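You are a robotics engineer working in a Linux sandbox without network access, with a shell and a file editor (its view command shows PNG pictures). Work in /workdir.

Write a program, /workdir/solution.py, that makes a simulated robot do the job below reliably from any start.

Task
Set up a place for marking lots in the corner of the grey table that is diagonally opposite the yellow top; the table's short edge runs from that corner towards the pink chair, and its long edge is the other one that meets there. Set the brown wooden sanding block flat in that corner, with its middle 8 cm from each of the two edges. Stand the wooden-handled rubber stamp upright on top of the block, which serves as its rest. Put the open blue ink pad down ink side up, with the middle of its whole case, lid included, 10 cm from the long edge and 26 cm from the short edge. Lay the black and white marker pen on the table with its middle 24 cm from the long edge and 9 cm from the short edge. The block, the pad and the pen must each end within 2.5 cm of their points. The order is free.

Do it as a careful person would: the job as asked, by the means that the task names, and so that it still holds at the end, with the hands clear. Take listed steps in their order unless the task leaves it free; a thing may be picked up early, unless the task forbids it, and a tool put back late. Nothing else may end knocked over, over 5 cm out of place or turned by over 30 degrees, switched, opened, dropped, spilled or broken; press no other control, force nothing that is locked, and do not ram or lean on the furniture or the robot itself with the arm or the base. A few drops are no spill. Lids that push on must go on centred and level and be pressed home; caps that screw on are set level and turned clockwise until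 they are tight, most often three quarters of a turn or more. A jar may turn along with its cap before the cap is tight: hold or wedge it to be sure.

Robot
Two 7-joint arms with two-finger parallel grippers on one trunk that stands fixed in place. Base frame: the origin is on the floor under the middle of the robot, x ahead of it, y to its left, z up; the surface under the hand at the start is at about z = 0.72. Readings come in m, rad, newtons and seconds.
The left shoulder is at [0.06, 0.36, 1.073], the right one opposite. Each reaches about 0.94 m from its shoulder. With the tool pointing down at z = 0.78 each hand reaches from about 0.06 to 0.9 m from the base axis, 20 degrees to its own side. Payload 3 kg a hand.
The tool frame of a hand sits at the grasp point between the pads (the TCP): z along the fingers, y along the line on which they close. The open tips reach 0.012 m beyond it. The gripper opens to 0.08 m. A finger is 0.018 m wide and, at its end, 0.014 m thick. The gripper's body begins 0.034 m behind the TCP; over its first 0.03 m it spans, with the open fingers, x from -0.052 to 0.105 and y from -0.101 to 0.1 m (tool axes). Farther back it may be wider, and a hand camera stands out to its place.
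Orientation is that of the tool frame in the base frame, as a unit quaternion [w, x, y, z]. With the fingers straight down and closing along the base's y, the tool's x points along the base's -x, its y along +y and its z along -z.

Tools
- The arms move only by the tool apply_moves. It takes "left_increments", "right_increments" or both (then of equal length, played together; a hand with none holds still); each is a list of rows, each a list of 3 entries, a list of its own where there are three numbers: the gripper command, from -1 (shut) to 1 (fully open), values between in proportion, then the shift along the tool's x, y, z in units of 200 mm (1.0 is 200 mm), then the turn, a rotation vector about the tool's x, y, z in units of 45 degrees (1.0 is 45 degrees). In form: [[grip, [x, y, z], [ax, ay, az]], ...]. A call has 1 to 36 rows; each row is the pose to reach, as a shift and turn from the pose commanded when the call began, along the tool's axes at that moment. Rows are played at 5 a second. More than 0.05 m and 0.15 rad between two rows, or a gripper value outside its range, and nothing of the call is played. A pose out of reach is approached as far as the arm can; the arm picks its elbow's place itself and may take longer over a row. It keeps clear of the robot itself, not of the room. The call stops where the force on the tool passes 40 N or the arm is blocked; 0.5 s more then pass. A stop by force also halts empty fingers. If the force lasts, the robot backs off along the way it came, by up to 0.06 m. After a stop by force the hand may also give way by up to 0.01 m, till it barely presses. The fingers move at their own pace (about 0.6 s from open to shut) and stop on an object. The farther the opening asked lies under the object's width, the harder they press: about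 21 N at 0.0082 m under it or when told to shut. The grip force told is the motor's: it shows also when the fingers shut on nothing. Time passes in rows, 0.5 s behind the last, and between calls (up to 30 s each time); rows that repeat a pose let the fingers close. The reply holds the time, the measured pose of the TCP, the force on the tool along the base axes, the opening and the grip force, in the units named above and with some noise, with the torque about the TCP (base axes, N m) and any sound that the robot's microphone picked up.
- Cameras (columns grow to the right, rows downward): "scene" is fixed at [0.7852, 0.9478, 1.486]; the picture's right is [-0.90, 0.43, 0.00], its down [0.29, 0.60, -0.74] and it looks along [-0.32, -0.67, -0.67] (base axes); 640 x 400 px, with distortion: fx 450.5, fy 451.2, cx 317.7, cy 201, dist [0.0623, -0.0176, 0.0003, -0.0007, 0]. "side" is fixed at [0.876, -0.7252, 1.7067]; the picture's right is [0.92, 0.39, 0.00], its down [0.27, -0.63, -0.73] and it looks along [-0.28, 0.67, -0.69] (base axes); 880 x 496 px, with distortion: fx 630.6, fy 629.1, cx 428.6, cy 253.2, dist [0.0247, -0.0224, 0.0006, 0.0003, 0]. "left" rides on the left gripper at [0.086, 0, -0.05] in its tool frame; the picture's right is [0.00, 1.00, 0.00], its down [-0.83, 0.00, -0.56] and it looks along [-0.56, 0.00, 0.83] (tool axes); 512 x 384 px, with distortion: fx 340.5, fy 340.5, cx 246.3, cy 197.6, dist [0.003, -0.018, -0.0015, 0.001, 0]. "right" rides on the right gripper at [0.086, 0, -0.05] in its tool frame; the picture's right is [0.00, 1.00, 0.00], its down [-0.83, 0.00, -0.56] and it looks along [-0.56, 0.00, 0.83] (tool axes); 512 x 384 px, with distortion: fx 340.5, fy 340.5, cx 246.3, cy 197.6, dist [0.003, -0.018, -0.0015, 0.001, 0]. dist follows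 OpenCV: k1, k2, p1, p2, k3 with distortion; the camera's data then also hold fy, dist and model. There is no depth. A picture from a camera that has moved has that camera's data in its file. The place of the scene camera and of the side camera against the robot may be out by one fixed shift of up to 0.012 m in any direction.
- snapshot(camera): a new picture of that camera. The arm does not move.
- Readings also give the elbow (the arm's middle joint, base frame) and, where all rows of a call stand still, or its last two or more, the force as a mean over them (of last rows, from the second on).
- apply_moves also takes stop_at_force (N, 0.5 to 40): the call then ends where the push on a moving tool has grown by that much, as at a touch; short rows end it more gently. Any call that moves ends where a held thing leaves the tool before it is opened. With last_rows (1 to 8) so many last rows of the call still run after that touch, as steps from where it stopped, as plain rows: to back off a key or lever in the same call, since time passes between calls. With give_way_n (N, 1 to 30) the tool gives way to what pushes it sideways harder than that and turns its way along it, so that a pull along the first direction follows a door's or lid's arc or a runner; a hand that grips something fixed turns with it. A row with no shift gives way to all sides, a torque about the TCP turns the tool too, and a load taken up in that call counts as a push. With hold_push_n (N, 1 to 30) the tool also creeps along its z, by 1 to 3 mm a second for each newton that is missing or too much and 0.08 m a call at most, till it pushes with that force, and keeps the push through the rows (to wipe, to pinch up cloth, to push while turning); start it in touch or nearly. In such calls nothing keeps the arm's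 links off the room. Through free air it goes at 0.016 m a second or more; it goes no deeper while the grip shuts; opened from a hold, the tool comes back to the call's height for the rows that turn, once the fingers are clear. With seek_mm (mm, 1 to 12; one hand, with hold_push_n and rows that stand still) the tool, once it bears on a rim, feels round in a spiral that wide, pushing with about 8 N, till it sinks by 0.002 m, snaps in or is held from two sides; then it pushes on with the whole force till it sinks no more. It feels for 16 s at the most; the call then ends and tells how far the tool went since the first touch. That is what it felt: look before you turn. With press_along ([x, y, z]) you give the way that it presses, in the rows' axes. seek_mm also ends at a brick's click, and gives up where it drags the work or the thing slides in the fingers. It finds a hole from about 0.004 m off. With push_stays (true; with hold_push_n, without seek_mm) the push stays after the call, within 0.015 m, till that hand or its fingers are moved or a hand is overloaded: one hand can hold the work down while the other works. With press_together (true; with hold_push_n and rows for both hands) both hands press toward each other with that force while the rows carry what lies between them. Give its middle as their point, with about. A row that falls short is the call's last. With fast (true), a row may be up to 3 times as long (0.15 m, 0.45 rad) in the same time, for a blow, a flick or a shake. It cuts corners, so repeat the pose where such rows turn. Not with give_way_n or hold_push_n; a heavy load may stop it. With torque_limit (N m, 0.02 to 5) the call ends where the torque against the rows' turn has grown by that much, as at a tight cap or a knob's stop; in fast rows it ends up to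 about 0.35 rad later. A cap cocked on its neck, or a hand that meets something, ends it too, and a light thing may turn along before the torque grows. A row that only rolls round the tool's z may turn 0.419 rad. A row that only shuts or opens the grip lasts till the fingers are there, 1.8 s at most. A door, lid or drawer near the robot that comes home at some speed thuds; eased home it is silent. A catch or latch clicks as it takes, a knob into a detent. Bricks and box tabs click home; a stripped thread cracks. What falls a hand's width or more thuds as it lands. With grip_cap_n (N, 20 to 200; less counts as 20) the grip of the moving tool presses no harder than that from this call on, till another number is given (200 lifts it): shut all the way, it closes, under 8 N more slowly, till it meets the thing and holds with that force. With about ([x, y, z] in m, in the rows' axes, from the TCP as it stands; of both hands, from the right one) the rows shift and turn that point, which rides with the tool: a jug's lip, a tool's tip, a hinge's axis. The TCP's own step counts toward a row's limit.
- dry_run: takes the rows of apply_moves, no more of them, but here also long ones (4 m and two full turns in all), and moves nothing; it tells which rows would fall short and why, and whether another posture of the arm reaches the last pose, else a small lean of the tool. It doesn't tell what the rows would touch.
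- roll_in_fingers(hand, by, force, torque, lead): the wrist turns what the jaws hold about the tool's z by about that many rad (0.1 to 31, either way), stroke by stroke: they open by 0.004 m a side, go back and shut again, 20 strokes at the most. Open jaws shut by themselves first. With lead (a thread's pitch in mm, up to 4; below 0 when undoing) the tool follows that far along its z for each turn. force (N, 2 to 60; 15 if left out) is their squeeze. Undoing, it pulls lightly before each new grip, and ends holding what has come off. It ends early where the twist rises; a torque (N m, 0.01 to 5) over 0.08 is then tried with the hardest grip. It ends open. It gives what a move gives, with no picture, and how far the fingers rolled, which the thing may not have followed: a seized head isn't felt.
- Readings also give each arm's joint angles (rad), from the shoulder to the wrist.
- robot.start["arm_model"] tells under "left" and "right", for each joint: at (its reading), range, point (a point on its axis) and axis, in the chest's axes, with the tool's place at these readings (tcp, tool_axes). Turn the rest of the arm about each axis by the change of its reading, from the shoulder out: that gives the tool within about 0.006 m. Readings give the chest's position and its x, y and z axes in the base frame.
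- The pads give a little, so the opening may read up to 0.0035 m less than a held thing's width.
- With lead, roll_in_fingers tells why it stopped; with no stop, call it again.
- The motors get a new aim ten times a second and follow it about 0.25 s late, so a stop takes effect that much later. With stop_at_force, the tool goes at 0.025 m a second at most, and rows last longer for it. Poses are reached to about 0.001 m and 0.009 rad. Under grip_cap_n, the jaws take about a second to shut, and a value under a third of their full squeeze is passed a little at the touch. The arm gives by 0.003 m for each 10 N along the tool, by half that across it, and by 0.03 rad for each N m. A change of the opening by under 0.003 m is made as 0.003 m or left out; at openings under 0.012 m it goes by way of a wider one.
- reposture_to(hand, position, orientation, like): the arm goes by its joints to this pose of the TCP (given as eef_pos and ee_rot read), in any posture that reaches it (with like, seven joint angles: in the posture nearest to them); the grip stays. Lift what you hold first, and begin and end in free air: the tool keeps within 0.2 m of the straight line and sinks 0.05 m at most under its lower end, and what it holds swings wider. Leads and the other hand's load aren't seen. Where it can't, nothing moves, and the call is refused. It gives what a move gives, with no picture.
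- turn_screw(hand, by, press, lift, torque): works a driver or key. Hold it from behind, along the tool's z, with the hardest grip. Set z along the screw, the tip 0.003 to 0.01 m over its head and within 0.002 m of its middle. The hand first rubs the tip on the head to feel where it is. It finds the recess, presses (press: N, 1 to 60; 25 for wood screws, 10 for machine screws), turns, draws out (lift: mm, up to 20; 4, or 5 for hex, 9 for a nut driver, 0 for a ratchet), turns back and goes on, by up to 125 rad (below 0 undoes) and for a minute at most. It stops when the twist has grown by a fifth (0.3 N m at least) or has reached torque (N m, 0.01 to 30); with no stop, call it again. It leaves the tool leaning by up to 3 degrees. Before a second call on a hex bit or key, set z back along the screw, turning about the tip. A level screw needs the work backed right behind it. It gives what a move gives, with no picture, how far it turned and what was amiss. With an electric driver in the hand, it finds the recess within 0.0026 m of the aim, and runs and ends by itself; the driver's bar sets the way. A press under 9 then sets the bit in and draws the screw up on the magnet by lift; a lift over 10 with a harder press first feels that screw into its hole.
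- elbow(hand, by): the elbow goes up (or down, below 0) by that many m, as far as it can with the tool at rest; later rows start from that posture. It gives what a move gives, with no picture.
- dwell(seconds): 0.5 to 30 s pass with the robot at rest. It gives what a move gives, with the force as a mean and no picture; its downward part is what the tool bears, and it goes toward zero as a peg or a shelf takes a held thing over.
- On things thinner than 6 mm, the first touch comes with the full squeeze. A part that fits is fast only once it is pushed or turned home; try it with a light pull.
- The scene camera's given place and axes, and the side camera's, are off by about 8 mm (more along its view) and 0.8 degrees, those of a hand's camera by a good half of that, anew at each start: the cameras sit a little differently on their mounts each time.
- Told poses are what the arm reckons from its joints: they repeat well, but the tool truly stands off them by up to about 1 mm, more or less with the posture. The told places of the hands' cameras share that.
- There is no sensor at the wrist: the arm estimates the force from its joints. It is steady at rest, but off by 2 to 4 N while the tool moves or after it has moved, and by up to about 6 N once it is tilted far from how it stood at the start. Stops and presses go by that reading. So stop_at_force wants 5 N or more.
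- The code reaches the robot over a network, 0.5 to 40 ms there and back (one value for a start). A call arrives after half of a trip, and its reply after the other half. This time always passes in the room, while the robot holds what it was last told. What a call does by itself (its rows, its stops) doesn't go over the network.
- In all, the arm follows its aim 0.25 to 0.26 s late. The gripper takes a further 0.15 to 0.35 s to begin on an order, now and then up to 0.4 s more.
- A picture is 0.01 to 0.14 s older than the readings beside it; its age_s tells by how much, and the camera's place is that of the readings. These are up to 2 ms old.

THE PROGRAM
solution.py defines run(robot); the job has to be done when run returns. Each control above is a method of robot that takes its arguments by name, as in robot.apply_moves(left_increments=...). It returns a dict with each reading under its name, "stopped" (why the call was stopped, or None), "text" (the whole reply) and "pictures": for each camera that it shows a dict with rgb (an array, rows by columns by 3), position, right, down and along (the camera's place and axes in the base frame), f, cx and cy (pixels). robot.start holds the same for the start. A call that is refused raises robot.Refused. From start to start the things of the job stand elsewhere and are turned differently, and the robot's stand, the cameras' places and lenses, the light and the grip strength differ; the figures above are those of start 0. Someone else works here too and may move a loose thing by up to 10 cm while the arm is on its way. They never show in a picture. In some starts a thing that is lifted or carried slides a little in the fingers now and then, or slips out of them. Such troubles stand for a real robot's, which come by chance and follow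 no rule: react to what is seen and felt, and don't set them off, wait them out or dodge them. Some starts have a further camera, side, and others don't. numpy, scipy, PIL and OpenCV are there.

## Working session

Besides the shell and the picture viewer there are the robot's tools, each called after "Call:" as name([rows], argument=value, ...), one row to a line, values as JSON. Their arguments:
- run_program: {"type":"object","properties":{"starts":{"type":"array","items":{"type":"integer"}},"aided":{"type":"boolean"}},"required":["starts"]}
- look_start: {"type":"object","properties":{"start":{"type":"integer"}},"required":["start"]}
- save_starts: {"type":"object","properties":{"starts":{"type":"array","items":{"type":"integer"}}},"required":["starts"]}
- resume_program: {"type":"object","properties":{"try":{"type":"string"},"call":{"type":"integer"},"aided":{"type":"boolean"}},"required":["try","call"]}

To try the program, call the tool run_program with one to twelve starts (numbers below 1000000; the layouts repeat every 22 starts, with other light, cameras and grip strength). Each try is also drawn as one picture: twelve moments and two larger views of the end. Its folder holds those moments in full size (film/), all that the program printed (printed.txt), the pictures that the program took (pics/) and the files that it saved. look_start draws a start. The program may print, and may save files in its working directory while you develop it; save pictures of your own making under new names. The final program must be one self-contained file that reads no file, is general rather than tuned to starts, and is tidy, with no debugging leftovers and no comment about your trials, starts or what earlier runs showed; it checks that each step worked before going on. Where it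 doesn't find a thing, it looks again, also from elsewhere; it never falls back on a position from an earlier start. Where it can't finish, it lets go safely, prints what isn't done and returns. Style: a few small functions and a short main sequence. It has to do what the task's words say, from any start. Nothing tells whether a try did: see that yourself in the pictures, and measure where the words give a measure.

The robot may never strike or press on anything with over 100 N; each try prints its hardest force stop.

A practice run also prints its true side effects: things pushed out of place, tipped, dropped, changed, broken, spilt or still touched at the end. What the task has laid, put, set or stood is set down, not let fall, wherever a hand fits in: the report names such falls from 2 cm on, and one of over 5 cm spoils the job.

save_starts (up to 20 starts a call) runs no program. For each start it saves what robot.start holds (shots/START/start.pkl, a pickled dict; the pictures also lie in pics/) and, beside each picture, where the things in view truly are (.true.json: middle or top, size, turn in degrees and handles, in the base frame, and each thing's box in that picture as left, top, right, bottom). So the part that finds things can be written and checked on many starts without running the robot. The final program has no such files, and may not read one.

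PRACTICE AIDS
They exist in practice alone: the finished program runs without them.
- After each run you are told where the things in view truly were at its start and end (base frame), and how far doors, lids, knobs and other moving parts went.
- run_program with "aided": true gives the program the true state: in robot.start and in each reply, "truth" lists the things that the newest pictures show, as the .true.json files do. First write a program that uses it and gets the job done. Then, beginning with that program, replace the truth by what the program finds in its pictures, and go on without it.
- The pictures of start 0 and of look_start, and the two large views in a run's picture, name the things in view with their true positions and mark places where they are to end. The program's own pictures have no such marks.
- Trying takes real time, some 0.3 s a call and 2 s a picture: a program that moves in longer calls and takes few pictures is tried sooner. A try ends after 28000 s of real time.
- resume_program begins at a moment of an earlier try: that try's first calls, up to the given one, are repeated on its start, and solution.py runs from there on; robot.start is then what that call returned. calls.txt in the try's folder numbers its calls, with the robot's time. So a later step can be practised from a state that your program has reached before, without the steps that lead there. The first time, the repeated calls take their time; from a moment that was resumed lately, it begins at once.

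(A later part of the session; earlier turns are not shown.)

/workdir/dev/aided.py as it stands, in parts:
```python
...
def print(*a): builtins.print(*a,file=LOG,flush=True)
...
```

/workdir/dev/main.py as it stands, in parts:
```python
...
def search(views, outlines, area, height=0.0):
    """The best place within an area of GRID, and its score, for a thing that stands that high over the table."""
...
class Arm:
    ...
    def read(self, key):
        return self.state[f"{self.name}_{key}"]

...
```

Call:
run_program(starts=[111,112,113,114,115,116,117,118,119,120,121])

```text
start 111: the program ran to its end; ended at 292 s after 160 calls; force stops 0; side effects: none; picture: runs/034_start111/film.png
truly, at the start (base frame, m): sanding block middle [0.83, 0.315, 0.735], turned 170.0 degrees; work table top [0.967, 0.15, 0.72], turned 135.0 degrees; ink pad middle [0.651, 0.123, 0.728], turned 135.0 degrees; marker pen middle [0.527, -0.243, 0.729], turned 135.0 degrees; rubber stamp middle [0.732, -0.134, 0.759], turned 125.0 degrees; lot card middle [0.672, -0.297, 0.72], turned -135.0 degrees; red cord lock plunger middle [0.772, -0.333, 0.73], slid to -0.0 (shut 0.0, open 0.003); cord lock middle [0.778, -0.33, 0.73], turned -157.0 degrees; cord lock middle [0.753, -0.357, 0.73], turned -119.0 degrees; white cord lock plunger middle [0.75, -0.363, 0.73], slid to -0.0 (shut 0.0, open 0.003); red cord lock plunger middle [0.808, -0.325, 0.73], slid to -0.0 (shut 0.0, open 0.003); cord lock middle [0.815, -0.326, 0.73], turned 176.0 degrees; white cord lock plunger middle [0.794, -0.352, 0.73], slid to -0.0 (shut 0.0, open 0.003); cord lock middle [0.776, -0.371, 0.73], turned -83.0 degrees; cord lock middle [0.801, -0.351, 0.73], turned -176.0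 degrees; cord lock middle [0.751, -0.394, 0.73], turned -65.0 degrees
truly, at the end (base frame, m): sanding block middle [0.392, -0.021, 0.735], turned 135.0 degrees; work table top [0.967, 0.15, 0.72], turned 135.0 degrees; ink pad middle [0.534, 0.093, 0.728], turned 135.0 degrees; marker pen middle [0.512, -0.126, 0.729], turned 135.0 degrees; rubber stamp middle [0.39, -0.023, 0.789], turned 131.0 degrees; cord lock middle [0.773, -0.423, 0.73], turned -36.0 degrees; green cord lock plunger middle [0.754, -0.4, 0.73], slid to -0.0 (shut 0.0, open 0.003); cord lock middle [0.751, -0.394, 0.73], turned -65.0 degrees; cord lock middle [0.809, -0.432, 0.73], turned -2.0 degrees; cord lock middle [0.788, -0.401, 0.73], turned -25.0 degrees; white cord lock plunger middle [0.75, -0.363, 0.73], slid to -0.0 (shut 0.0, open 0.003); green cord lock plunger middle [0.777, -0.379, 0.73], slid to -0.0 (shut 0.0, open 0.003); cord lock middle [0.753, -0.357, 0.73], turned -119.0 degrees; cord lock middle [0.776, -0.371, 0.73], turned -83.0 degrees; green cord lock plunger middle [0.8, -0.385, 0.73], slid to -0.0 (shut 0.0, open 0.003); sample dish middle [0.803, -0.378, 0.739], turned 135.0 degrees
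truly, parts that move: red cord lock plunger slides from 0 (shut) to 3 (open) mm: -0 at the start, -0 to -0 on the way, -0 at the end; white cord lock plunger slides from 0 (shut) to 3 (open) mm: -0 at the start, -0 to -0 on the way, -0 at the end; green cord lock plunger slides from 0 (shut) to 3 (open) mm: -0 at the start, -0 to -0 on the way, -0 at the end; kitchen scale tare button slides from 0 (shut) to 2 (open) mm: -0 at the start, -0 to -0 on the way, -0 at the end
Done: all four things are in their places.

start 112: the program ran to its end; ended at 336 s after 186 calls; force stops 0; side effects: none; picture: runs/034_start112/film.png
truly, at the start (base frame, m): sanding block middle [0.853, 0.378, 0.735], turned 170.0 degrees; work table top [0.932, 0.115, 0.72], turned 135.0 degrees; ink pad middle [0.651, 0.175, 0.728], turned 135.0 degrees; marker pen middle [0.718, -0.182, 0.729], turned 135.0 degrees; rubber stamp middle [0.58, -0.034, 0.759], turned -48.0 degrees; kitchen scale tare button middle [0.699, -0.021, 0.739], slid to -0.0 (shut 0.0, open 0.002); lot card middle [0.636, -0.332, 0.72], turned -135.0 degrees; kitchen scale middle [0.799, -0.042, 0.729], turned -135.0 degrees; red cord lock plunger middle [0.736, -0.368, 0.73], slid to -0.0 (shut 0.0, open 0.003); cord lock middle [0.743, -0.365, 0.73], turned -157.0 degrees; red cord lock plunger middle [0.772, -0.361, 0.73], slid to -0.0 (shut 0.0, open 0.003); cord lock middle [0.718, -0.392, 0.73], turned -119.0 degrees; cord lock middle [0.78, -0.361, 0.73], turned 176.0 degrees; white cord lock plunger middle [0.714, -0.399, 0.73], slid to -0.0 (shut 0.0, open 0.003); white cord lock plunger middle [0.758, -0.387, 0.73], slid to -0.0 (shut 0.0, open 0.003); cord lock middle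 [0.766, -0.387, 0.73], turned -176.0 degrees
truly, at the end (base frame, m): sanding block middle [0.352, -0.057, 0.735], turned 134.0 degrees; work table top [0.932, 0.115, 0.72], turned 135.0 degrees; ink pad middle [0.495, 0.056, 0.728], turned 135.0 degrees; marker pen middle [0.475, -0.163, 0.729], turned 135.0 degrees; rubber stamp middle [0.353, -0.06, 0.789], turned -46.0 degrees; cord lock middle [0.737, -0.459, 0.73], turned -36.0 degrees; green cord lock plunger middle [0.719, -0.436, 0.73], slid to -0.0 (shut 0.0, open 0.003); cord lock middle [0.715, -0.429, 0.73], turned -65.0 degrees; cord lock middle [0.773, -0.467, 0.73], turned -2.0 degrees; cord lock middle [0.753, -0.436, 0.73], turned -25.0 degrees; white cord lock plunger middle [0.714, -0.399, 0.73], slid to -0.0 (shut 0.0, open 0.003); white cord lock plunger middle [0.759, -0.44, 0.73], slid to -0.0 (shut 0.0, open 0.003); green cord lock plunger middle [0.742, -0.414, 0.73], slid to -0.0 (shut 0.0, open 0.003); cord lock middle [0.718, -0.392, 0.73], turned -119.0 degrees; cord lock middle [0.741, -0.407, 0.73], turned -83.0 degrees; green cord lock plunger middle [0.765, -0.42, 0.73], slid to -0.0 (shut 0.0, open 0.003)
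truly, parts that move: kitchen scale tare button slides from 0 (shut) to 2 (open) mm: -0 at the start, -0 to -0 on the way, -0 at the end; red cord lock plunger slides from 0 (shut) to 3 (open) mm: -0 at the start, -0 to -0 on the way, -0 at the end; white cord lock plunger slides from 0 (shut) to 3 (open) mm: -0 at the start, -0 to -0 on the way, -0 at the end; green cord lock plunger slides from 0 (shut) to 3 (open) mm: -0 at the start, -0 to -0 on the way, -0 at the end
Done: all four things are in their places.

start 113: the program ran to its end; ended at 342 s after 186 calls; force stops 0; side effects: none; picture: runs/034_start113/film.png
truly, at the start (base frame, m): sanding block middle [0.798, 0.349, 0.735], turned 170.0 degrees; work table top [0.932, 0.115, 0.72], turned 135.0 degrees; ink pad middle [0.593, 0.039, 0.728], turned 135.0 degrees; marker pen middle [0.719, -0.187, 0.729], turned 135.0 degrees; rubber stamp middle [0.639, -0.185, 0.759], turned -54.0 degrees; lot card middle [0.636, -0.332, 0.72], turned -135.0 degrees; red cord lock plunger middle [0.736, -0.368, 0.73], slid to -0.0 (shut 0.0, open 0.003); cord lock middle [0.718, -0.392, 0.73], turned -119.0 degrees; cord lock middle [0.743, -0.365, 0.73], turned -157.0 degrees; white cord lock plunger middle [0.714, -0.399, 0.73], slid to -0.0 (shut 0.0, open 0.003); kitchen scale tare button middle [0.699, -0.021, 0.739], slid to -0.0 (shut 0.0, open 0.002); red cord lock plunger middle [0.772, -0.361, 0.73], slid to -0.0 (shut 0.0, open 0.003); white cord lock plunger middle [0.758, -0.387, 0.73], slid to -0.0 (shut 0.0, open 0.003); cord lock middle [0.741, -0.407, 0.73], turned -83.0 degrees; cord lock middle [0.715, -0.429, 0.73], turned -65.0 degrees; cord lock middle [0.78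, -0.361, 0.73], turned 176.0 degrees
truly, at the end (base frame, m): sanding block middle [0.356, -0.059, 0.735], turned 135.0 degrees; work table top [0.932, 0.115, 0.72], turned 135.0 degrees; ink pad middle [0.499, 0.054, 0.728], turned 135.0 degrees; marker pen middle [0.477, -0.164, 0.729], turned 135.0 degrees; rubber stamp middle [0.355, -0.063, 0.789], turned -45.0 degrees; cord lock middle [0.737, -0.459, 0.73], turned -36.0 degrees; white cord lock plunger middle [0.743, -0.463, 0.73], slid to -0.0 (shut 0.0, open 0.003); green cord lock plunger middle [0.719, -0.436, 0.73], slid to -0.0 (shut 0.0, open 0.003); cord lock middle [0.715, -0.429, 0.73], turned -65.0 degrees; cord lock middle [0.773, -0.467, 0.73], turned -2.0 degrees; cord lock middle [0.753, -0.436, 0.73], turned -25.0 degrees; white cord lock plunger middle [0.714, -0.399, 0.73], slid to -0.0 (shut 0.0, open 0.003); green cord lock plunger middle [0.742, -0.414, 0.73], slid to -0.0 (shut 0.0, open 0.003); cord lock middle [0.718, -0.392, 0.73], turned -119.0 degrees; cord lock middle [0.741, -0.407, 0.73], turned -83.0 degrees; green cord lock plunger middle [0.765, -0.42, 0.73], slid to -0.0 (shut 0.0, open 0.003)
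truly, parts that move: red cord lock plunger slides from 0 (shut) to 3 (open) mm: -0 at the start, -0 to -0 on the way, -0 at the end; white cord lock plunger slides from 0 (shut) to 3 (open) mm: -0 at the start, -0 to -0 on the way, -0 at the end; kitchen scale tare button slides from 0 (shut) to 2 (open) mm: -0 at the start, -0 to -0 on the way, -0 at the end; green cord lock plunger slides from 0 (shut) to 3 (open) mm: -0 at the start, -0 to -0 on the way, -0 at the end
Done: all four things are in their places.

start 114: the program ran to its end; ended at 286 s after 160 calls; force stops 0; side effects: none; picture: runs/034_start114/film.png
truly, at the start (base frame, m): sanding block middle [0.735, 0.264, 0.735], turned 170.0 degrees; work table top [0.932, 0.115, 0.72], turned 135.0 degrees; ink pad middle [0.573, 0.146, 0.728], turned 135.0 degrees; marker pen middle [0.682, -0.17, 0.729], turned 135.0 degrees; rubber stamp middle [0.533, -0.269, 0.759], turned -92.0 degrees; lot card middle [0.636, -0.332, 0.72], turned -135.0 degrees; cord lock middle [0.718, -0.392, 0.73], turned -119.0 degrees; white cord lock plunger middle [0.714, -0.399, 0.73], slid to -0.0 (shut 0.0, open 0.003); red cord lock plunger middle [0.736, -0.368, 0.73], slid to -0.0 (shut 0.0, open 0.003); cord lock middle [0.743, -0.365, 0.73], turned -157.0 degrees; cord lock middle [0.715, -0.429, 0.73], turned -65.0 degrees; cord lock middle [0.741, -0.407, 0.73], turned -83.0 degrees; green cord lock plunger middle [0.719, -0.436, 0.73], slid to -0.0 (shut 0.0, open 0.003); white cord lock plunger middle [0.758, -0.387, 0.73], slid to -0.0 (shut 0.0, open 0.003); red cord lock plunger middle [0.773, -0.361, 0.73], slid to -0.0 (shut 0.0, open 0.003); green cord lock plunger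 middle [0.742, -0.414, 0.73], slid to -0.0 (shut 0.0, open 0.003)
truly, at the end (base frame, m): sanding block middle [0.357, -0.055, 0.735], turned 135.0 degrees; work table top [0.932, 0.115, 0.72], turned 135.0 degrees; ink pad middle [0.498, 0.058, 0.728], turned 135.0 degrees; marker pen middle [0.477, -0.157, 0.729], turned 135.0 degrees; rubber stamp middle [0.359, -0.054, 0.789], turned -46.0 degrees; cord lock middle [0.737, -0.459, 0.73], turned -36.0 degrees; white cord lock plunger middle [0.743, -0.463, 0.73], slid to -0.0 (shut 0.0, open 0.003); green cord lock plunger middle [0.719, -0.436, 0.73], slid to -0.0 (shut 0.0, open 0.003); cord lock middle [0.715, -0.429, 0.73], turned -65.0 degrees; cord lock middle [0.773, -0.467, 0.73], turned -2.0 degrees; cord lock middle [0.753, -0.436, 0.73], turned -25.0 degrees; white cord lock plunger middle [0.714, -0.399, 0.73], slid to -0.0 (shut 0.0, open 0.003); white cord lock plunger middle [0.759, -0.44, 0.73], slid to -0.0 (shut 0.0, open 0.003); green cord lock plunger middle [0.742, -0.414, 0.73], slid to -0.0 (shut 0.0, open 0.003); cord lock middle [0.718, -0.392, 0.73], turned -119.0 degrees; cord lock middle [0.741, -0.407, 0.73], turned -83.0 degrees
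truly, parts that move: white cord lock plunger slides from 0 (shut) to 3 (open) mm: -0 at the start, -0 to -0 on the way, -0 at the end; red cord lock plunger slides from 0 (shut) to 3 (open) mm: -0 at the start, -0 to -0 on the way, -0 at the end; green cord lock plunger slides from 0 (shut) to 3 (open) mm: -0 at the start, -0 to -0 on the way, -0 at the end; kitchen scale tare button slides from 0 (shut) to 2 (open) mm: -0 at the start, -0 to -0 on the way, -0 at the end
Done: all four things are in their places.

start 115: the program ran to its end; ended at 297 s after 159 calls; force stops 0; side effects: none; picture: runs/034_start115/film.png
truly, at the start (base frame, m): sanding block middle [0.95, 0.361, 0.735], turned 170.0 degrees; work table top [0.967, 0.08, 0.72], turned 135.0 degrees; ink pad middle [0.55, 0.112, 0.728], turned 135.0 degrees; marker pen middle [0.664, -0.193, 0.729], turned 135.0 degrees; rubber stamp middle [0.598, -0.34, 0.759], turned -108.0 degrees; kitchen scale tare button middle [0.735, -0.056, 0.739], slid to -0.0 (shut 0.0, open 0.002); lot card middle [0.672, -0.368, 0.72], turned -135.0 degrees; kitchen scale middle [0.834, -0.078, 0.729], turned -135.0 degrees; red cord lock plunger middle [0.772, -0.404, 0.73], slid to -0.0 (shut 0.0, open 0.003)
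truly, at the end (base frame, m): sanding block middle [0.391, -0.089, 0.735], turned -134.0 degrees; work table top [0.967, 0.08, 0.72], turned 135.0 degrees; ink pad middle [0.53, 0.026, 0.728], turned 133.0 degrees; marker pen middle [0.511, -0.195, 0.729], turned 135.0 degrees; rubber stamp middle [0.391, -0.088, 0.789], turned -132.0 degrees; cord lock middle [0.751, -0.464, 0.73], turned -65.0 degrees; cord lock middle [0.773, -0.494, 0.73], turned -36.0 degrees; white cord lock plunger middle [0.75, -0.434, 0.73], slid to -0.0 (shut 0.0, open 0.003); cord lock middle [0.753, -0.428, 0.73], turned -119.0 degrees; cord lock middle [0.788, -0.472, 0.73], turned -25.0 degrees; green cord lock plunger middle [0.777, -0.449, 0.73], slid to -0.0 (shut 0.0, open 0.003); cord lock middle [0.809, -0.503, 0.73], turned -2.0 degrees; cord lock middle [0.776, -0.442, 0.73], turned -83.0 degrees; lot card middle [0.672, -0.368, 0.72], turned -135.0 degrees; green cord lock plunger middle [0.8, -0.456, 0.73], slid to -0.0 (shut 0.0, open 0.003); sample dish middle [0.803, -0.449, 0.739], turned 135.0 degrees
truly, parts that move: kitchen scale tare button slides from 0 (shut) to 2 (open) mm: -0 at the start, -0 to -0 on the way, -0 at the end; red cord lock plunger slides from 0 (shut) to 3 (open) mm: -0 at the start, -0 to -0 on the way, -0 at the end; white cord lock plunger slides from 0 (shut) to 3 (open) mm: -0 at the start, -0 to -0 on the way, -0 at the end; green cord lock plunger slides from 0 (shut) to 3 (open) mm: -0 at the start, -0 to -0 on the way, -0 at the end
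Done: all four things are in their places.

start 116: the program ran to its end; ended at 296 s after 160 calls; force stops 0; side effects: none; picture: runs/034_start116/film.png
truly, at the start (base frame, m): sanding block middle [0.749, 0.271, 0.735], turned 170.0 degrees; work table top [0.896, 0.08, 0.72], turned 135.0 degrees; ink pad middle [0.653, 0.09, 0.728], turned 135.0 degrees; marker pen middle [0.672, -0.247, 0.729], turned 135.0 degrees; rubber stamp middle [0.488, -0.318, 0.759], turned 124.0 degrees; lot card middle [0.601, -0.368, 0.72], turned -135.0 degrees; kitchen scale tare button middle [0.664, -0.056, 0.739], slid to -0.0 (shut 0.0, open 0.002); red cord lock plunger middle [0.701, -0.404, 0.73], slid to -0.0 (shut 0.0, open 0.003); cord lock middle [0.708, -0.401, 0.73], turned -157.0 degrees; cord lock middle [0.682, -0.428, 0.73], turned -119.0 degrees; white cord lock plunger middle [0.679, -0.434, 0.73], slid to -0.0 (shut 0.0, open 0.003); red cord lock plunger middle [0.737, -0.396, 0.73], slid to -0.0 (shut 0.0, open 0.003); cord lock middle [0.744, -0.396, 0.73], turned 176.0 degrees; white cord lock plunger middle [0.723, -0.423, 0.73], slid to -0.0 (shut 0.0, open 0.003); cord lock middle [0.706, -0.442, 0.73], turned -83.0 degrees; cord lock middle [0.73, -0.422, 0.73], turned -176.0 degrees
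truly, at the end (base frame, m): sanding block middle [0.321, -0.089, 0.735], turned 135.0 degrees; work table top [0.896, 0.08, 0.72], turned 135.0 degrees; ink pad middle [0.46, 0.024, 0.728], turned 135.0 degrees; marker pen middle [0.441, -0.193, 0.729], turned 135.0 degrees; rubber stamp middle [0.324, -0.086, 0.789], turned 132.0 degrees; cord lock middle [0.702, -0.494, 0.73], turned -36.0 degrees; green cord lock plunger middle [0.683, -0.471, 0.73], slid to -0.0 (shut 0.0, open 0.003); white cord lock plunger middle [0.708, -0.498, 0.73], slid to -0.0 (shut 0.0, open 0.003); cord lock middle [0.68, -0.464, 0.73], turned -65.0 degrees; cord lock middle [0.738, -0.503, 0.73], turned -2.0 degrees; cord lock middle [0.717, -0.472, 0.73], turned -25.0 degrees; white cord lock plunger middle [0.679, -0.434, 0.73], slid to -0.0 (shut 0.0, open 0.003); white cord lock plunger middle [0.724, -0.475, 0.73], slid to -0.0 (shut 0.0, open 0.003); green cord lock plunger middle [0.707, -0.449, 0.73], slid to -0.0 (shut 0.0, open 0.003); cord lock middle [0.682, -0.428, 0.73], turned -119.0 degrees; cord lock middle [0.706, -0.442, 0.73], turned -83.0 degrees
truly, parts that move: kitchen scale tare button slides from 0 (shut) to 2 (open) mm: -0 at the start, -0 to -0 on the way, -0 at the end; red cord lock plunger slides from 0 (shut) to 3 (open) mm: -0 at the start, -0 to -0 on the way, -0 at the end; white cord lock plunger slides from 0 (shut) to 3 (open) mm: -0 at the start, -0 to -0 on the way, -0 at the end; green cord lock plunger slides from 0 (shut) to 3 (open) mm: -0 at the start, -0 to -0 on the way, -0 at the end
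Done: all four things are in their places.

start 117: the program ran to its end; ended at 352 s after 191 calls; force stops 0; side effects: none; picture: runs/034_start117/film.png
truly, at the start (base frame, m): sanding block middle [0.794, 0.313, 0.735], turned 170.0 degrees; work table top [0.932, 0.115, 0.72], turned 135.0 degrees; ink pad middle [0.875, 0.141, 0.728], turned 135.0 degrees; marker pen middle [0.492, -0.273, 0.729], turned 135.0 degrees; rubber stamp middle [0.72, -0.177, 0.759], turned -146.0 degrees; lot card middle [0.636, -0.332, 0.72], turned -135.0 degrees; red cord lock plunger middle [0.736, -0.368, 0.73], slid to -0.0 (shut 0.0, open 0.003); kitchen scale tare button middle [0.699, -0.021, 0.739], slid to -0.0 (shut 0.0, open 0.002); cord lock middle [0.718, -0.392, 0.73], turned -119.0 degrees; cord lock middle [0.743, -0.365, 0.73], turned -157.0 degrees; white cord lock plunger middle [0.714, -0.399, 0.73], slid to -0.0 (shut 0.0, open 0.003); red cord lock plunger middle [0.772, -0.361, 0.73], slid to -0.0 (shut 0.0, open 0.003); white cord lock plunger middle [0.758, -0.387, 0.73], slid to -0.0 (shut 0.0, open 0.003); cord lock middle [0.741, -0.407, 0.73], turned -83.0 degrees; cord lock middle [0.715, -0.429, 0.73], turned -65.0 degrees; cord lock middle [0.78, -0.361, 0.73], turned 176.0 degrees
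truly, at the end (base frame, m): sanding block middle [0.357, -0.056, 0.735], turned 135.0 degrees; work table top [0.932, 0.115, 0.72], turned 135.0 degrees; ink pad middle [0.497, 0.06, 0.728], turned 135.0 degrees; marker pen middle [0.475, -0.158, 0.729], turned 134.0 degrees; rubber stamp middle [0.357, -0.054, 0.789], turned 135.0 degrees; cord lock middle [0.737, -0.459, 0.73], turned -36.0 degrees; green cord lock plunger middle [0.719, -0.436, 0.73], slid to -0.0 (shut 0.0, open 0.003); cord lock middle [0.715, -0.429, 0.73], turned -65.0 degrees; cord lock middle [0.773, -0.467, 0.73], turned -2.0 degrees; cord lock middle [0.753, -0.436, 0.73], turned -25.0 degrees; white cord lock plunger middle [0.714, -0.399, 0.73], slid to -0.0 (shut 0.0, open 0.003); green cord lock plunger middle [0.742, -0.414, 0.73], slid to -0.0 (shut 0.0, open 0.003); cord lock middle [0.718, -0.392, 0.73], turned -119.0 degrees; cord lock middle [0.741, -0.407, 0.73], turned -83.0 degrees; green cord lock plunger middle [0.765, -0.42, 0.73], slid to -0.0 (shut 0.0, open 0.003); sample dish middle [0.767, -0.414, 0.739], turned 135.0 degrees
truly, parts that move: red cord lock plunger slides from 0 (shut) to 3 (open) mm: -0 at the start, -0 to -0 on the way, -0 at the end; kitchen scale tare button slides from 0 (shut) to 2 (open) mm: -0 at the start, -0 to -0 on the way, -0 at the end; white cord lock plunger slides from 0 (shut) to 3 (open) mm: -0 at the start, -0 to -0 on the way, -0 at the end; green cord lock plunger slides from 0 (shut) to 3 (open) mm: -0 at the start, -0 to -0 on the way, -0 at the end
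Done: all four things are in their places.

start 118: the program ran to its end; ended at 451 s after 250 calls; force stops 0; side effects: none; picture: runs/034_start118/film.png
truly, at the start (base frame, m): sanding block middle [0.909, 0.329, 0.735], turned 170.0 degrees; work table top [1.002, 0.115, 0.72], turned 135.0 degrees; ink pad middle [0.744, 0.279, 0.728], turned 135.0 degrees; marker pen middle [0.702, -0.193, 0.729], turned 135.0 degrees; rubber stamp middle [0.662, -0.017, 0.759], turned -93.0 degrees; lot card middle [0.707, -0.332, 0.72], turned -135.0 degrees; kitchen scale tare button middle [0.77, -0.021, 0.739], slid to -0.0 (shut 0.0, open 0.002); cord lock middle [0.788, -0.392, 0.73], turned -119.0 degrees; cord lock middle [0.814, -0.365, 0.73], turned -157.0 degrees; kitchen scale middle [0.87, -0.042, 0.729], turned -135.0 degrees; cord lock middle [0.786, -0.429, 0.73], turned -65.0 degrees; cord lock middle [0.812, -0.407, 0.73], turned -83.0 degrees; cord lock middle [0.85, -0.361, 0.73], turned 176.0 degrees; cord lock middle [0.836, -0.387, 0.73], turned -176.0 degrees
truly, at the end (base frame, m): sanding block middle [0.426, -0.057, 0.735], turned 135.0 degrees; work table top [1.002, 0.115, 0.72], turned 135.0 degrees; ink pad middle [0.567, 0.057, 0.728], turned 135.0 degrees; marker pen middle [0.545, -0.161, 0.73], turned 135.0 degrees; rubber stamp middle [0.428, -0.057, 0.789], turned -44.0 degrees; cord lock middle [0.786, -0.429, 0.73], turned -65.0 degrees; cord lock middle [0.808, -0.459, 0.73], turned -36.0 degrees; white cord lock plunger middle [0.785, -0.399, 0.73], slid to -0.0 (shut 0.0, open 0.003); cord lock middle [0.788, -0.392, 0.73], turned -119.0 degrees; cord lock middle [0.823, -0.436, 0.73],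 turned -25.0 degrees; cord lock middle [0.844, -0.467, 0.73], turned -2.0 degrees; green cord lock plunger middle [0.813, -0.414, 0.73], slid to -0.0 (shut 0.0, open 0.003); cord lock middle [0.812, -0.407, 0.73], turned -83.0 degrees; lot card middle [0.707, -0.332, 0.72], turned -135.0 degrees; green cord lock plunger middle [0.835, -0.42, 0.73], slid to -0.0 (shut 0.0, open 0.003)
truly, parts that move: kitchen scale tare button slides from 0 (shut) to 2 (open) mm: -0 at the start, -0 to -0 on the way, -0 at the end; red cord lock plunger slides from 0 (shut) to 3 (open) mm: -0 at the start, -0 to -0 on the way, -0 at the end; white cord lock plunger slides from 0 (shut) to 3 (open) mm: -0 at the start, -0 to -0 on the way, -0 at the end; green cord lock plunger slides from 0 (shut) to 3 (open) mm: -0 at the start, -0 to -0 on the way, -0 at the end
Done: all four things are in their places.

start 119: the program ran to its end; ended at 304 s after 169 calls; force stops 0; side effects: none; picture: runs/034_start119/film.png
truly, at the start (base frame, m): sanding block middle [0.829, 0.273, 0.735], turned 170.0 degrees; work table top [1.002, 0.115, 0.72], turned 135.0 degrees; ink pad middle [0.683, 0.11, 0.728], turned 135.0 degrees; marker pen middle [0.728, -0.204, 0.729], turned 135.0 degrees; rubber stamp middle [0.759, -0.132, 0.759], turned -101.0 degrees; lot card middle [0.707, -0.332, 0.72], turned -135.0 degrees; kitchen scale tare button middle [0.77, -0.021, 0.739], slid to -0.0 (shut 0.0, open 0.002); cord lock middle [0.788, -0.392, 0.73], turned -119.0 degrees; cord lock middle [0.814, -0.365, 0.73], turned -157.0 degrees; kitchen scale middle [0.87, -0.042, 0.729], turned -135.0 degrees
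truly, at the end (base frame, m): sanding block middle [0.428, -0.052, 0.735], turned 135.0 degrees; work table top [1.002, 0.115, 0.72], turned 135.0 degrees; ink pad middle [0.569, 0.062, 0.728], turned 135.0 degrees; marker pen middle [0.547, -0.157, 0.729], turned 134.0 degrees; rubber stamp middle [0.425, -0.055, 0.789], turned -45.0 degrees; cord lock middle [0.786, -0.429, 0.73], turned -65.0 degrees; cord lock middle [0.808, -0.459, 0.73], turned -36.0 degrees; white cord lock plunger middle [0.785, -0.399, 0.73], slid to -0.0 (shut 0.0, open 0.003); cord lock middle [0.788, -0.392, 0.73], turned -119.0 degrees; cord lock middle [0.823, -0.436, 0.73], turned -25.0 degrees; cord lock middle [0.844, -0.467, 0.73], turned -2.0 degrees; green cord lock plunger middle [0.813, -0.414, 0.73], slid to -0.0 (shut 0.0, open 0.003); lot card middle [0.707, -0.332, 0.72], turned -135.0 degrees; cord lock middle [0.812, -0.407, 0.73], turned -83.0 degrees; white cord lock plunger middle [0.851, -0.468, 0.73], slid to -0.0 (shut 0.0, open 0.003); green cord lock plunger middle [0.835, -0.42, 0.73], slid to -0.0 (shut 0.0, open 0.003)
truly, parts that move: kitchen scale tare button slides from 0 (shut) to 2 (open) mm: -0 at the start, -0 to -0 on the way, -0 at the end; white cord lock plunger slides from 0 (shut) to 3 (open) mm: -0 at the start, -0 to -0 on the way, -0 at the end; red cord lock plunger slides from 0 (shut) to 3 (open) mm: -0 at the start, -0 to -0 on the way, -0 at the end; green cord lock plunger slides from 0 (shut) to 3 (open) mm: -0 at the start, -0 to -0 on the way, -0 at the end
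Done: all four things are in their places.

start 120: the program ran to its end; ended at 361 s after 192 calls; force stops 0; side effects: none; picture: runs/034_start120/film.png
truly, at the start (base frame, m): sanding block middle [0.927, 0.361, 0.735], turned 170.0 degrees; work table top [0.932, 0.115, 0.72], turned 135.0 degrees; ink pad middle [0.601, 0.166, 0.728], turned 135.0 degrees; marker pen middle [0.612, -0.07, 0.729], turned 135.0 degrees; rubber stamp middle [0.61, -0.216, 0.759], turned -42.0 degrees; lot card middle [0.636, -0.332, 0.72], turned -135.0 degrees; kitchen scale tare button middle [0.699, -0.021, 0.739], slid to -0.0 (shut 0.0, open 0.002); red cord lock plunger middle [0.736, -0.368, 0.73], slid to -0.0 (shut 0.0, open 0.003); cord lock middle [0.743, -0.365, 0.73], turned -157.0 degrees; cord lock middle [0.718, -0.392, 0.73], turned -119.0 degrees; white cord lock plunger middle [0.714, -0.399, 0.73], slid to -0.0 (shut 0.0, open 0.003); red cord lock plunger middle [0.772, -0.361, 0.73], slid to -0.0 (shut 0.0, open 0.003); cord lock middle [0.78, -0.361, 0.73], turned 176.0 degrees; white cord lock plunger middle [0.758, -0.387, 0.73], slid to -0.0 (shut 0.0, open 0.003); cord lock middle [0.741, -0.407, 0.73], turned -83.0 degrees; cord lock middle [0.715, -0.429, 0.73], turned -65.0 degrees
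truly, at the end (base frame, m): sanding block middle [0.367, -0.044, 0.735], turned -135.0 degrees; work table top [0.932, 0.115, 0.72], turned 135.0 degrees; ink pad middle [0.501, 0.062, 0.728], turned 136.0 degrees; marker pen middle [0.476, -0.156, 0.729], turned 135.0 degrees; rubber stamp middle [0.366, -0.045, 0.789], turned 43.0 degrees; cord lock middle [0.737, -0.459, 0.73], turned -36.0 degrees; white cord lock plunger middle [0.743, -0.463, 0.73], slid to -0.0 (shut 0.0, open 0.003); green cord lock plunger middle [0.719, -0.436, 0.73], slid to -0.0 (shut 0.0, open 0.003); cord lock middle [0.715, -0.429, 0.73], turned -65.0 degrees; cord lock middle [0.773, -0.467, 0.73], turned -2.0 degrees; cord lock middle [0.753, -0.436, 0.73], turned -25.0 degrees; white cord lock plunger middle [0.714, -0.399, 0.73], slid to -0.0 (shut 0.0, open 0.003); white cord lock plunger middle [0.759, -0.44, 0.73], slid to -0.0 (shut 0.0, open 0.003); white cord lock plunger middle [0.781, -0.468, 0.73], slid to -0.0 (shut 0.0, open 0.003); green cord lock plunger middle [0.742, -0.414, 0.73], slid to -0.0 (shut 0.0, open 0.003); cord lock middle [0.718, -0.392, 0.73], turned -119.0 degrees
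truly, parts that move: kitchen scale tare button slides from 0 (shut) to 2 (open) mm: -0 at the start, -0 to -0 on the way, -0 at the end; red cord lock plunger slides from 0 (shut) to 3 (open) mm: -0 at the start, -0 to -0 on the way, -0 at the end; white cord lock plunger slides from 0 (shut) to 3 (open) mm: -0 at the start, -0 to -0 on the way, -0 at the end; green cord lock plunger slides from 0 (shut) to 3 (open) mm: -0 at the start, -0 to -0 on the way, -0 at the end
Done: all four things are in their places.

start 121: the program ran to its end; ended at 389 s after 216 calls; force stops 0; side effects: none; picture: runs/034_start121/film.png
truly, at the start (base frame, m): sanding block middle [0.885, 0.225, 0.735], turned 170.0 degrees; work table top [0.967, 0.15, 0.72], turned 135.0 degrees; ink pad middle [0.608, 0.157, 0.728], turned 135.0 degrees; marker pen middle [0.707, -0.218, 0.729], turned 135.0 degrees; rubber stamp middle [0.616, -0.035, 0.759], turned -107.0 degrees; lot card middle [0.672, -0.297, 0.72], turned -135.0 degrees; cord lock middle [0.753, -0.357, 0.73], turned -119.0 degrees; white cord lock plunger middle [0.75, -0.363, 0.73], slid to -0.0 (shut 0.0, open 0.003); red cord lock plunger middle [0.772, -0.333, 0.73], slid to -0.0 (shut 0.0, open 0.003); cord lock middle [0.778, -0.33, 0.73], turned -157.0 degrees; cord lock middle [0.751, -0.394, 0.73], turned -65.0 degrees; cord lock middle [0.776, -0.371, 0.73], turned -83.0 degrees; white cord lock plunger middle [0.794, -0.352, 0.73], slid to -0.0 (shut 0.0, open 0.003); red cord lock plunger middle [0.808, -0.325, 0.73], slid to -0.0 (shut 0.0, open 0.003); cord lock middle [0.801, -0.351, 0.73], turned -176.0 degrees; cord lock middle [0.815, -0.326, 0.73], turned 176.0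 degrees
truly, at the end (base frame, m): sanding block middle [0.39, -0.018, 0.735], turned 135.0 degrees; work table top [0.967, 0.15, 0.72], turned 135.0 degrees; ink pad middle [0.532, 0.095, 0.728], turned 135.0 degrees; marker pen middle [0.51, -0.124, 0.73], turned 134.0 degrees; rubber stamp middle [0.388, -0.019, 0.789], turned -50.0 degrees; cord lock middle [0.773, -0.424, 0.73], turned -36.0 degrees; green cord lock plunger middle [0.754, -0.401, 0.73], slid to -0.0 (shut 0.0, open 0.003); cord lock middle [0.751, -0.395, 0.73], turned -64.0 degrees; cord lock middle [0.808, -0.433, 0.73], turned -2.0 degrees; cord lock middle [0.788, -0.402, 0.73], turned -25.0 degrees; white cord lock plunger middle [0.749, -0.364, 0.73], slid to -0.0 (shut 0.0, open 0.003); green cord lock plunger middle [0.777, -0.379, 0.73], slid to -0.0 (shut 0.0, open 0.003); cord lock middle [0.753, -0.358, 0.73], turned -118.0 degrees; cord lock middle [0.776, -0.372, 0.73], turned -83.0 degrees; green cord lock plunger middle [0.8, -0.386, 0.73], slid to -0.0 (shut 0.0, open 0.003); sample dish middle [0.802, -0.379, 0.739], turned 135.0 degrees
truly, parts that move: white cord lock plunger slides from 0 (shut) to 3 (open) mm: -0 at the start, -0 to -0 on the way, -0 at the end; red cord lock plunger slides from 0 (shut) to 3 (open) mm: -0 at the start, -0 to -0 on the way, -0 at the end; green cord lock plunger slides from 0 (shut) to 3 (open) mm: -0 at the start, -0 to -0 on the way, -0 at the end; kitchen scale tare button slides from 0 (shut) to 2 (open) mm: -0 at the start, -0 to -0 on the way, -0 at the end
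Done: all four things are in their places.
```

```bash
cd /workdir && python - <<'EOF'
import glob,re,collections,numpy as np
D=collections.defaultdict(list)
for f in sorted(glob.glob('runs/*/log.txt')):
    if f[5:8] not in ('018','019','022','023','029','033'): continue
    t=open(f).read(); slid=re.search(r'lower left 0\.0[12]',t) or 'left the tool' in t
    for l in t.splitlines():
        if 'undone' in l:
            for k,v in eval(l[l.index('{'):]).items(): D[k,bool(slid)].append(v)
for k,v in sorted(D.items()): print(k,len(v),np.percentile(v,[50,90,99]),sorted(v)[-8:])
EOF
ls runs/034_start121/pics | grep png | sed -n 5,40p | tr '\n' ' '; sed -n 22,75p runs/034_start121/calls.txt | tr '\n' ';'
```

```text
('block', False) 110 [3.   5.1  8.91] [6, 7, 7, 7, 7, 8, 9, 9]
('block', True) 45 [ 3.   11.   14.68] [8, 10, 11, 11, 13, 13, 13, 16]
('pad', False) 97 [ 3.  6. 10.] [6, 6, 6, 6, 7, 7, 10, 10]
('pad', True) 45 [4.   6.   7.68] [5, 5, 6, 6, 6, 6, 6, 9]
('pen', False) 155 [3. 6. 8.] [7, 7, 7, 8, 8, 8, 8, 8]
('pen', True) 74 [ 2.    5.   42.35] [5, 5, 5, 5, 6, 23, 41, 46]
('stamp', False) 42 [2.   4.   6.59] [3, 4, 4, 4, 5, 5, 6, 7]
('stamp', True) 15 [2.   3.6  4.86] [2, 2, 2, 3, 3, 3, 4, 5]
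006_left.png 008_left.png 011_left.png 016_right.png 018_right.png 020_right.png 027_right.png 030_right.png 037_left.png 040_left.png 042_left.png 047_right.png 049_right.png 052_right.png 058_right.png 061_right.png 064_right.png 080_left.png 082_left.png 085_left.png 090_right.png 092_right.png 094_right.png 100_left.png 103_left.png 105_left.png 122_left.png 124_left.png 126_left.png 131_right.png 133_right.png 135_right.png 141_left.png 144_left.png 146_left.png 158_left.png 22 32.5 s snapshot;23 42.0 s apply_moves;24 42.0 s snapshot;25 43.0 s apply_moves;26 45.1 s apply_moves;27 47.8 s reposture_to;28 48.7 s apply_moves;29 51.0 s reposture_to;30 51.0 s snapshot;31 52.9 s reposture_to;32 52.9 s snapshot;33 54.8 s reposture_to;34 54.8 s snapshot;35 57.8 s reposture_to;36 58.9 s apply_moves;37 61.1 s reposture_to;38 61.1 s snapshot;39 63.1 s reposture_to;40 63.1 s snapshot;41 64.9 s reposture_to;42 64.9 s snapshot;43 67.8 s reposture_to;44 72.9 s reposture_to;45 72.9 s dry_run;46 73.8 s apply_moves;47 73.8 s snapshot;48 83.3 s apply_moves;49 83.3 s snapshot;50 88.3 s apply_moves;51 88.3 s snapshot;52 92.4 s apply_moves;53 93.7 s apply_moves;54 95.3 s apply_moves;55 101.7 s apply_moves;56 102.6 s apply_moves;57 106.9 s apply_moves;58 108.2 s apply_moves;59 111.0 s apply_moves;60 114.0 s reposture_to;61 114.9 s apply_moves;62 117.2 s reposture_to;63 117.2 s snapshot;64 119.2 s reposture_to;65 119.2 s snapshot;66 121.0 s reposture_to;67 121.0 s snapshot;68 123.9 s reposture_to;69 125.4 s apply_moves;70 127.6 s reposture_to;71 127.6 s snapshot;72 129.6 s reposture_to;73 129.6 s snapshot;74 131.4 s reposture_to;75 131.4 s snapshot;
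```

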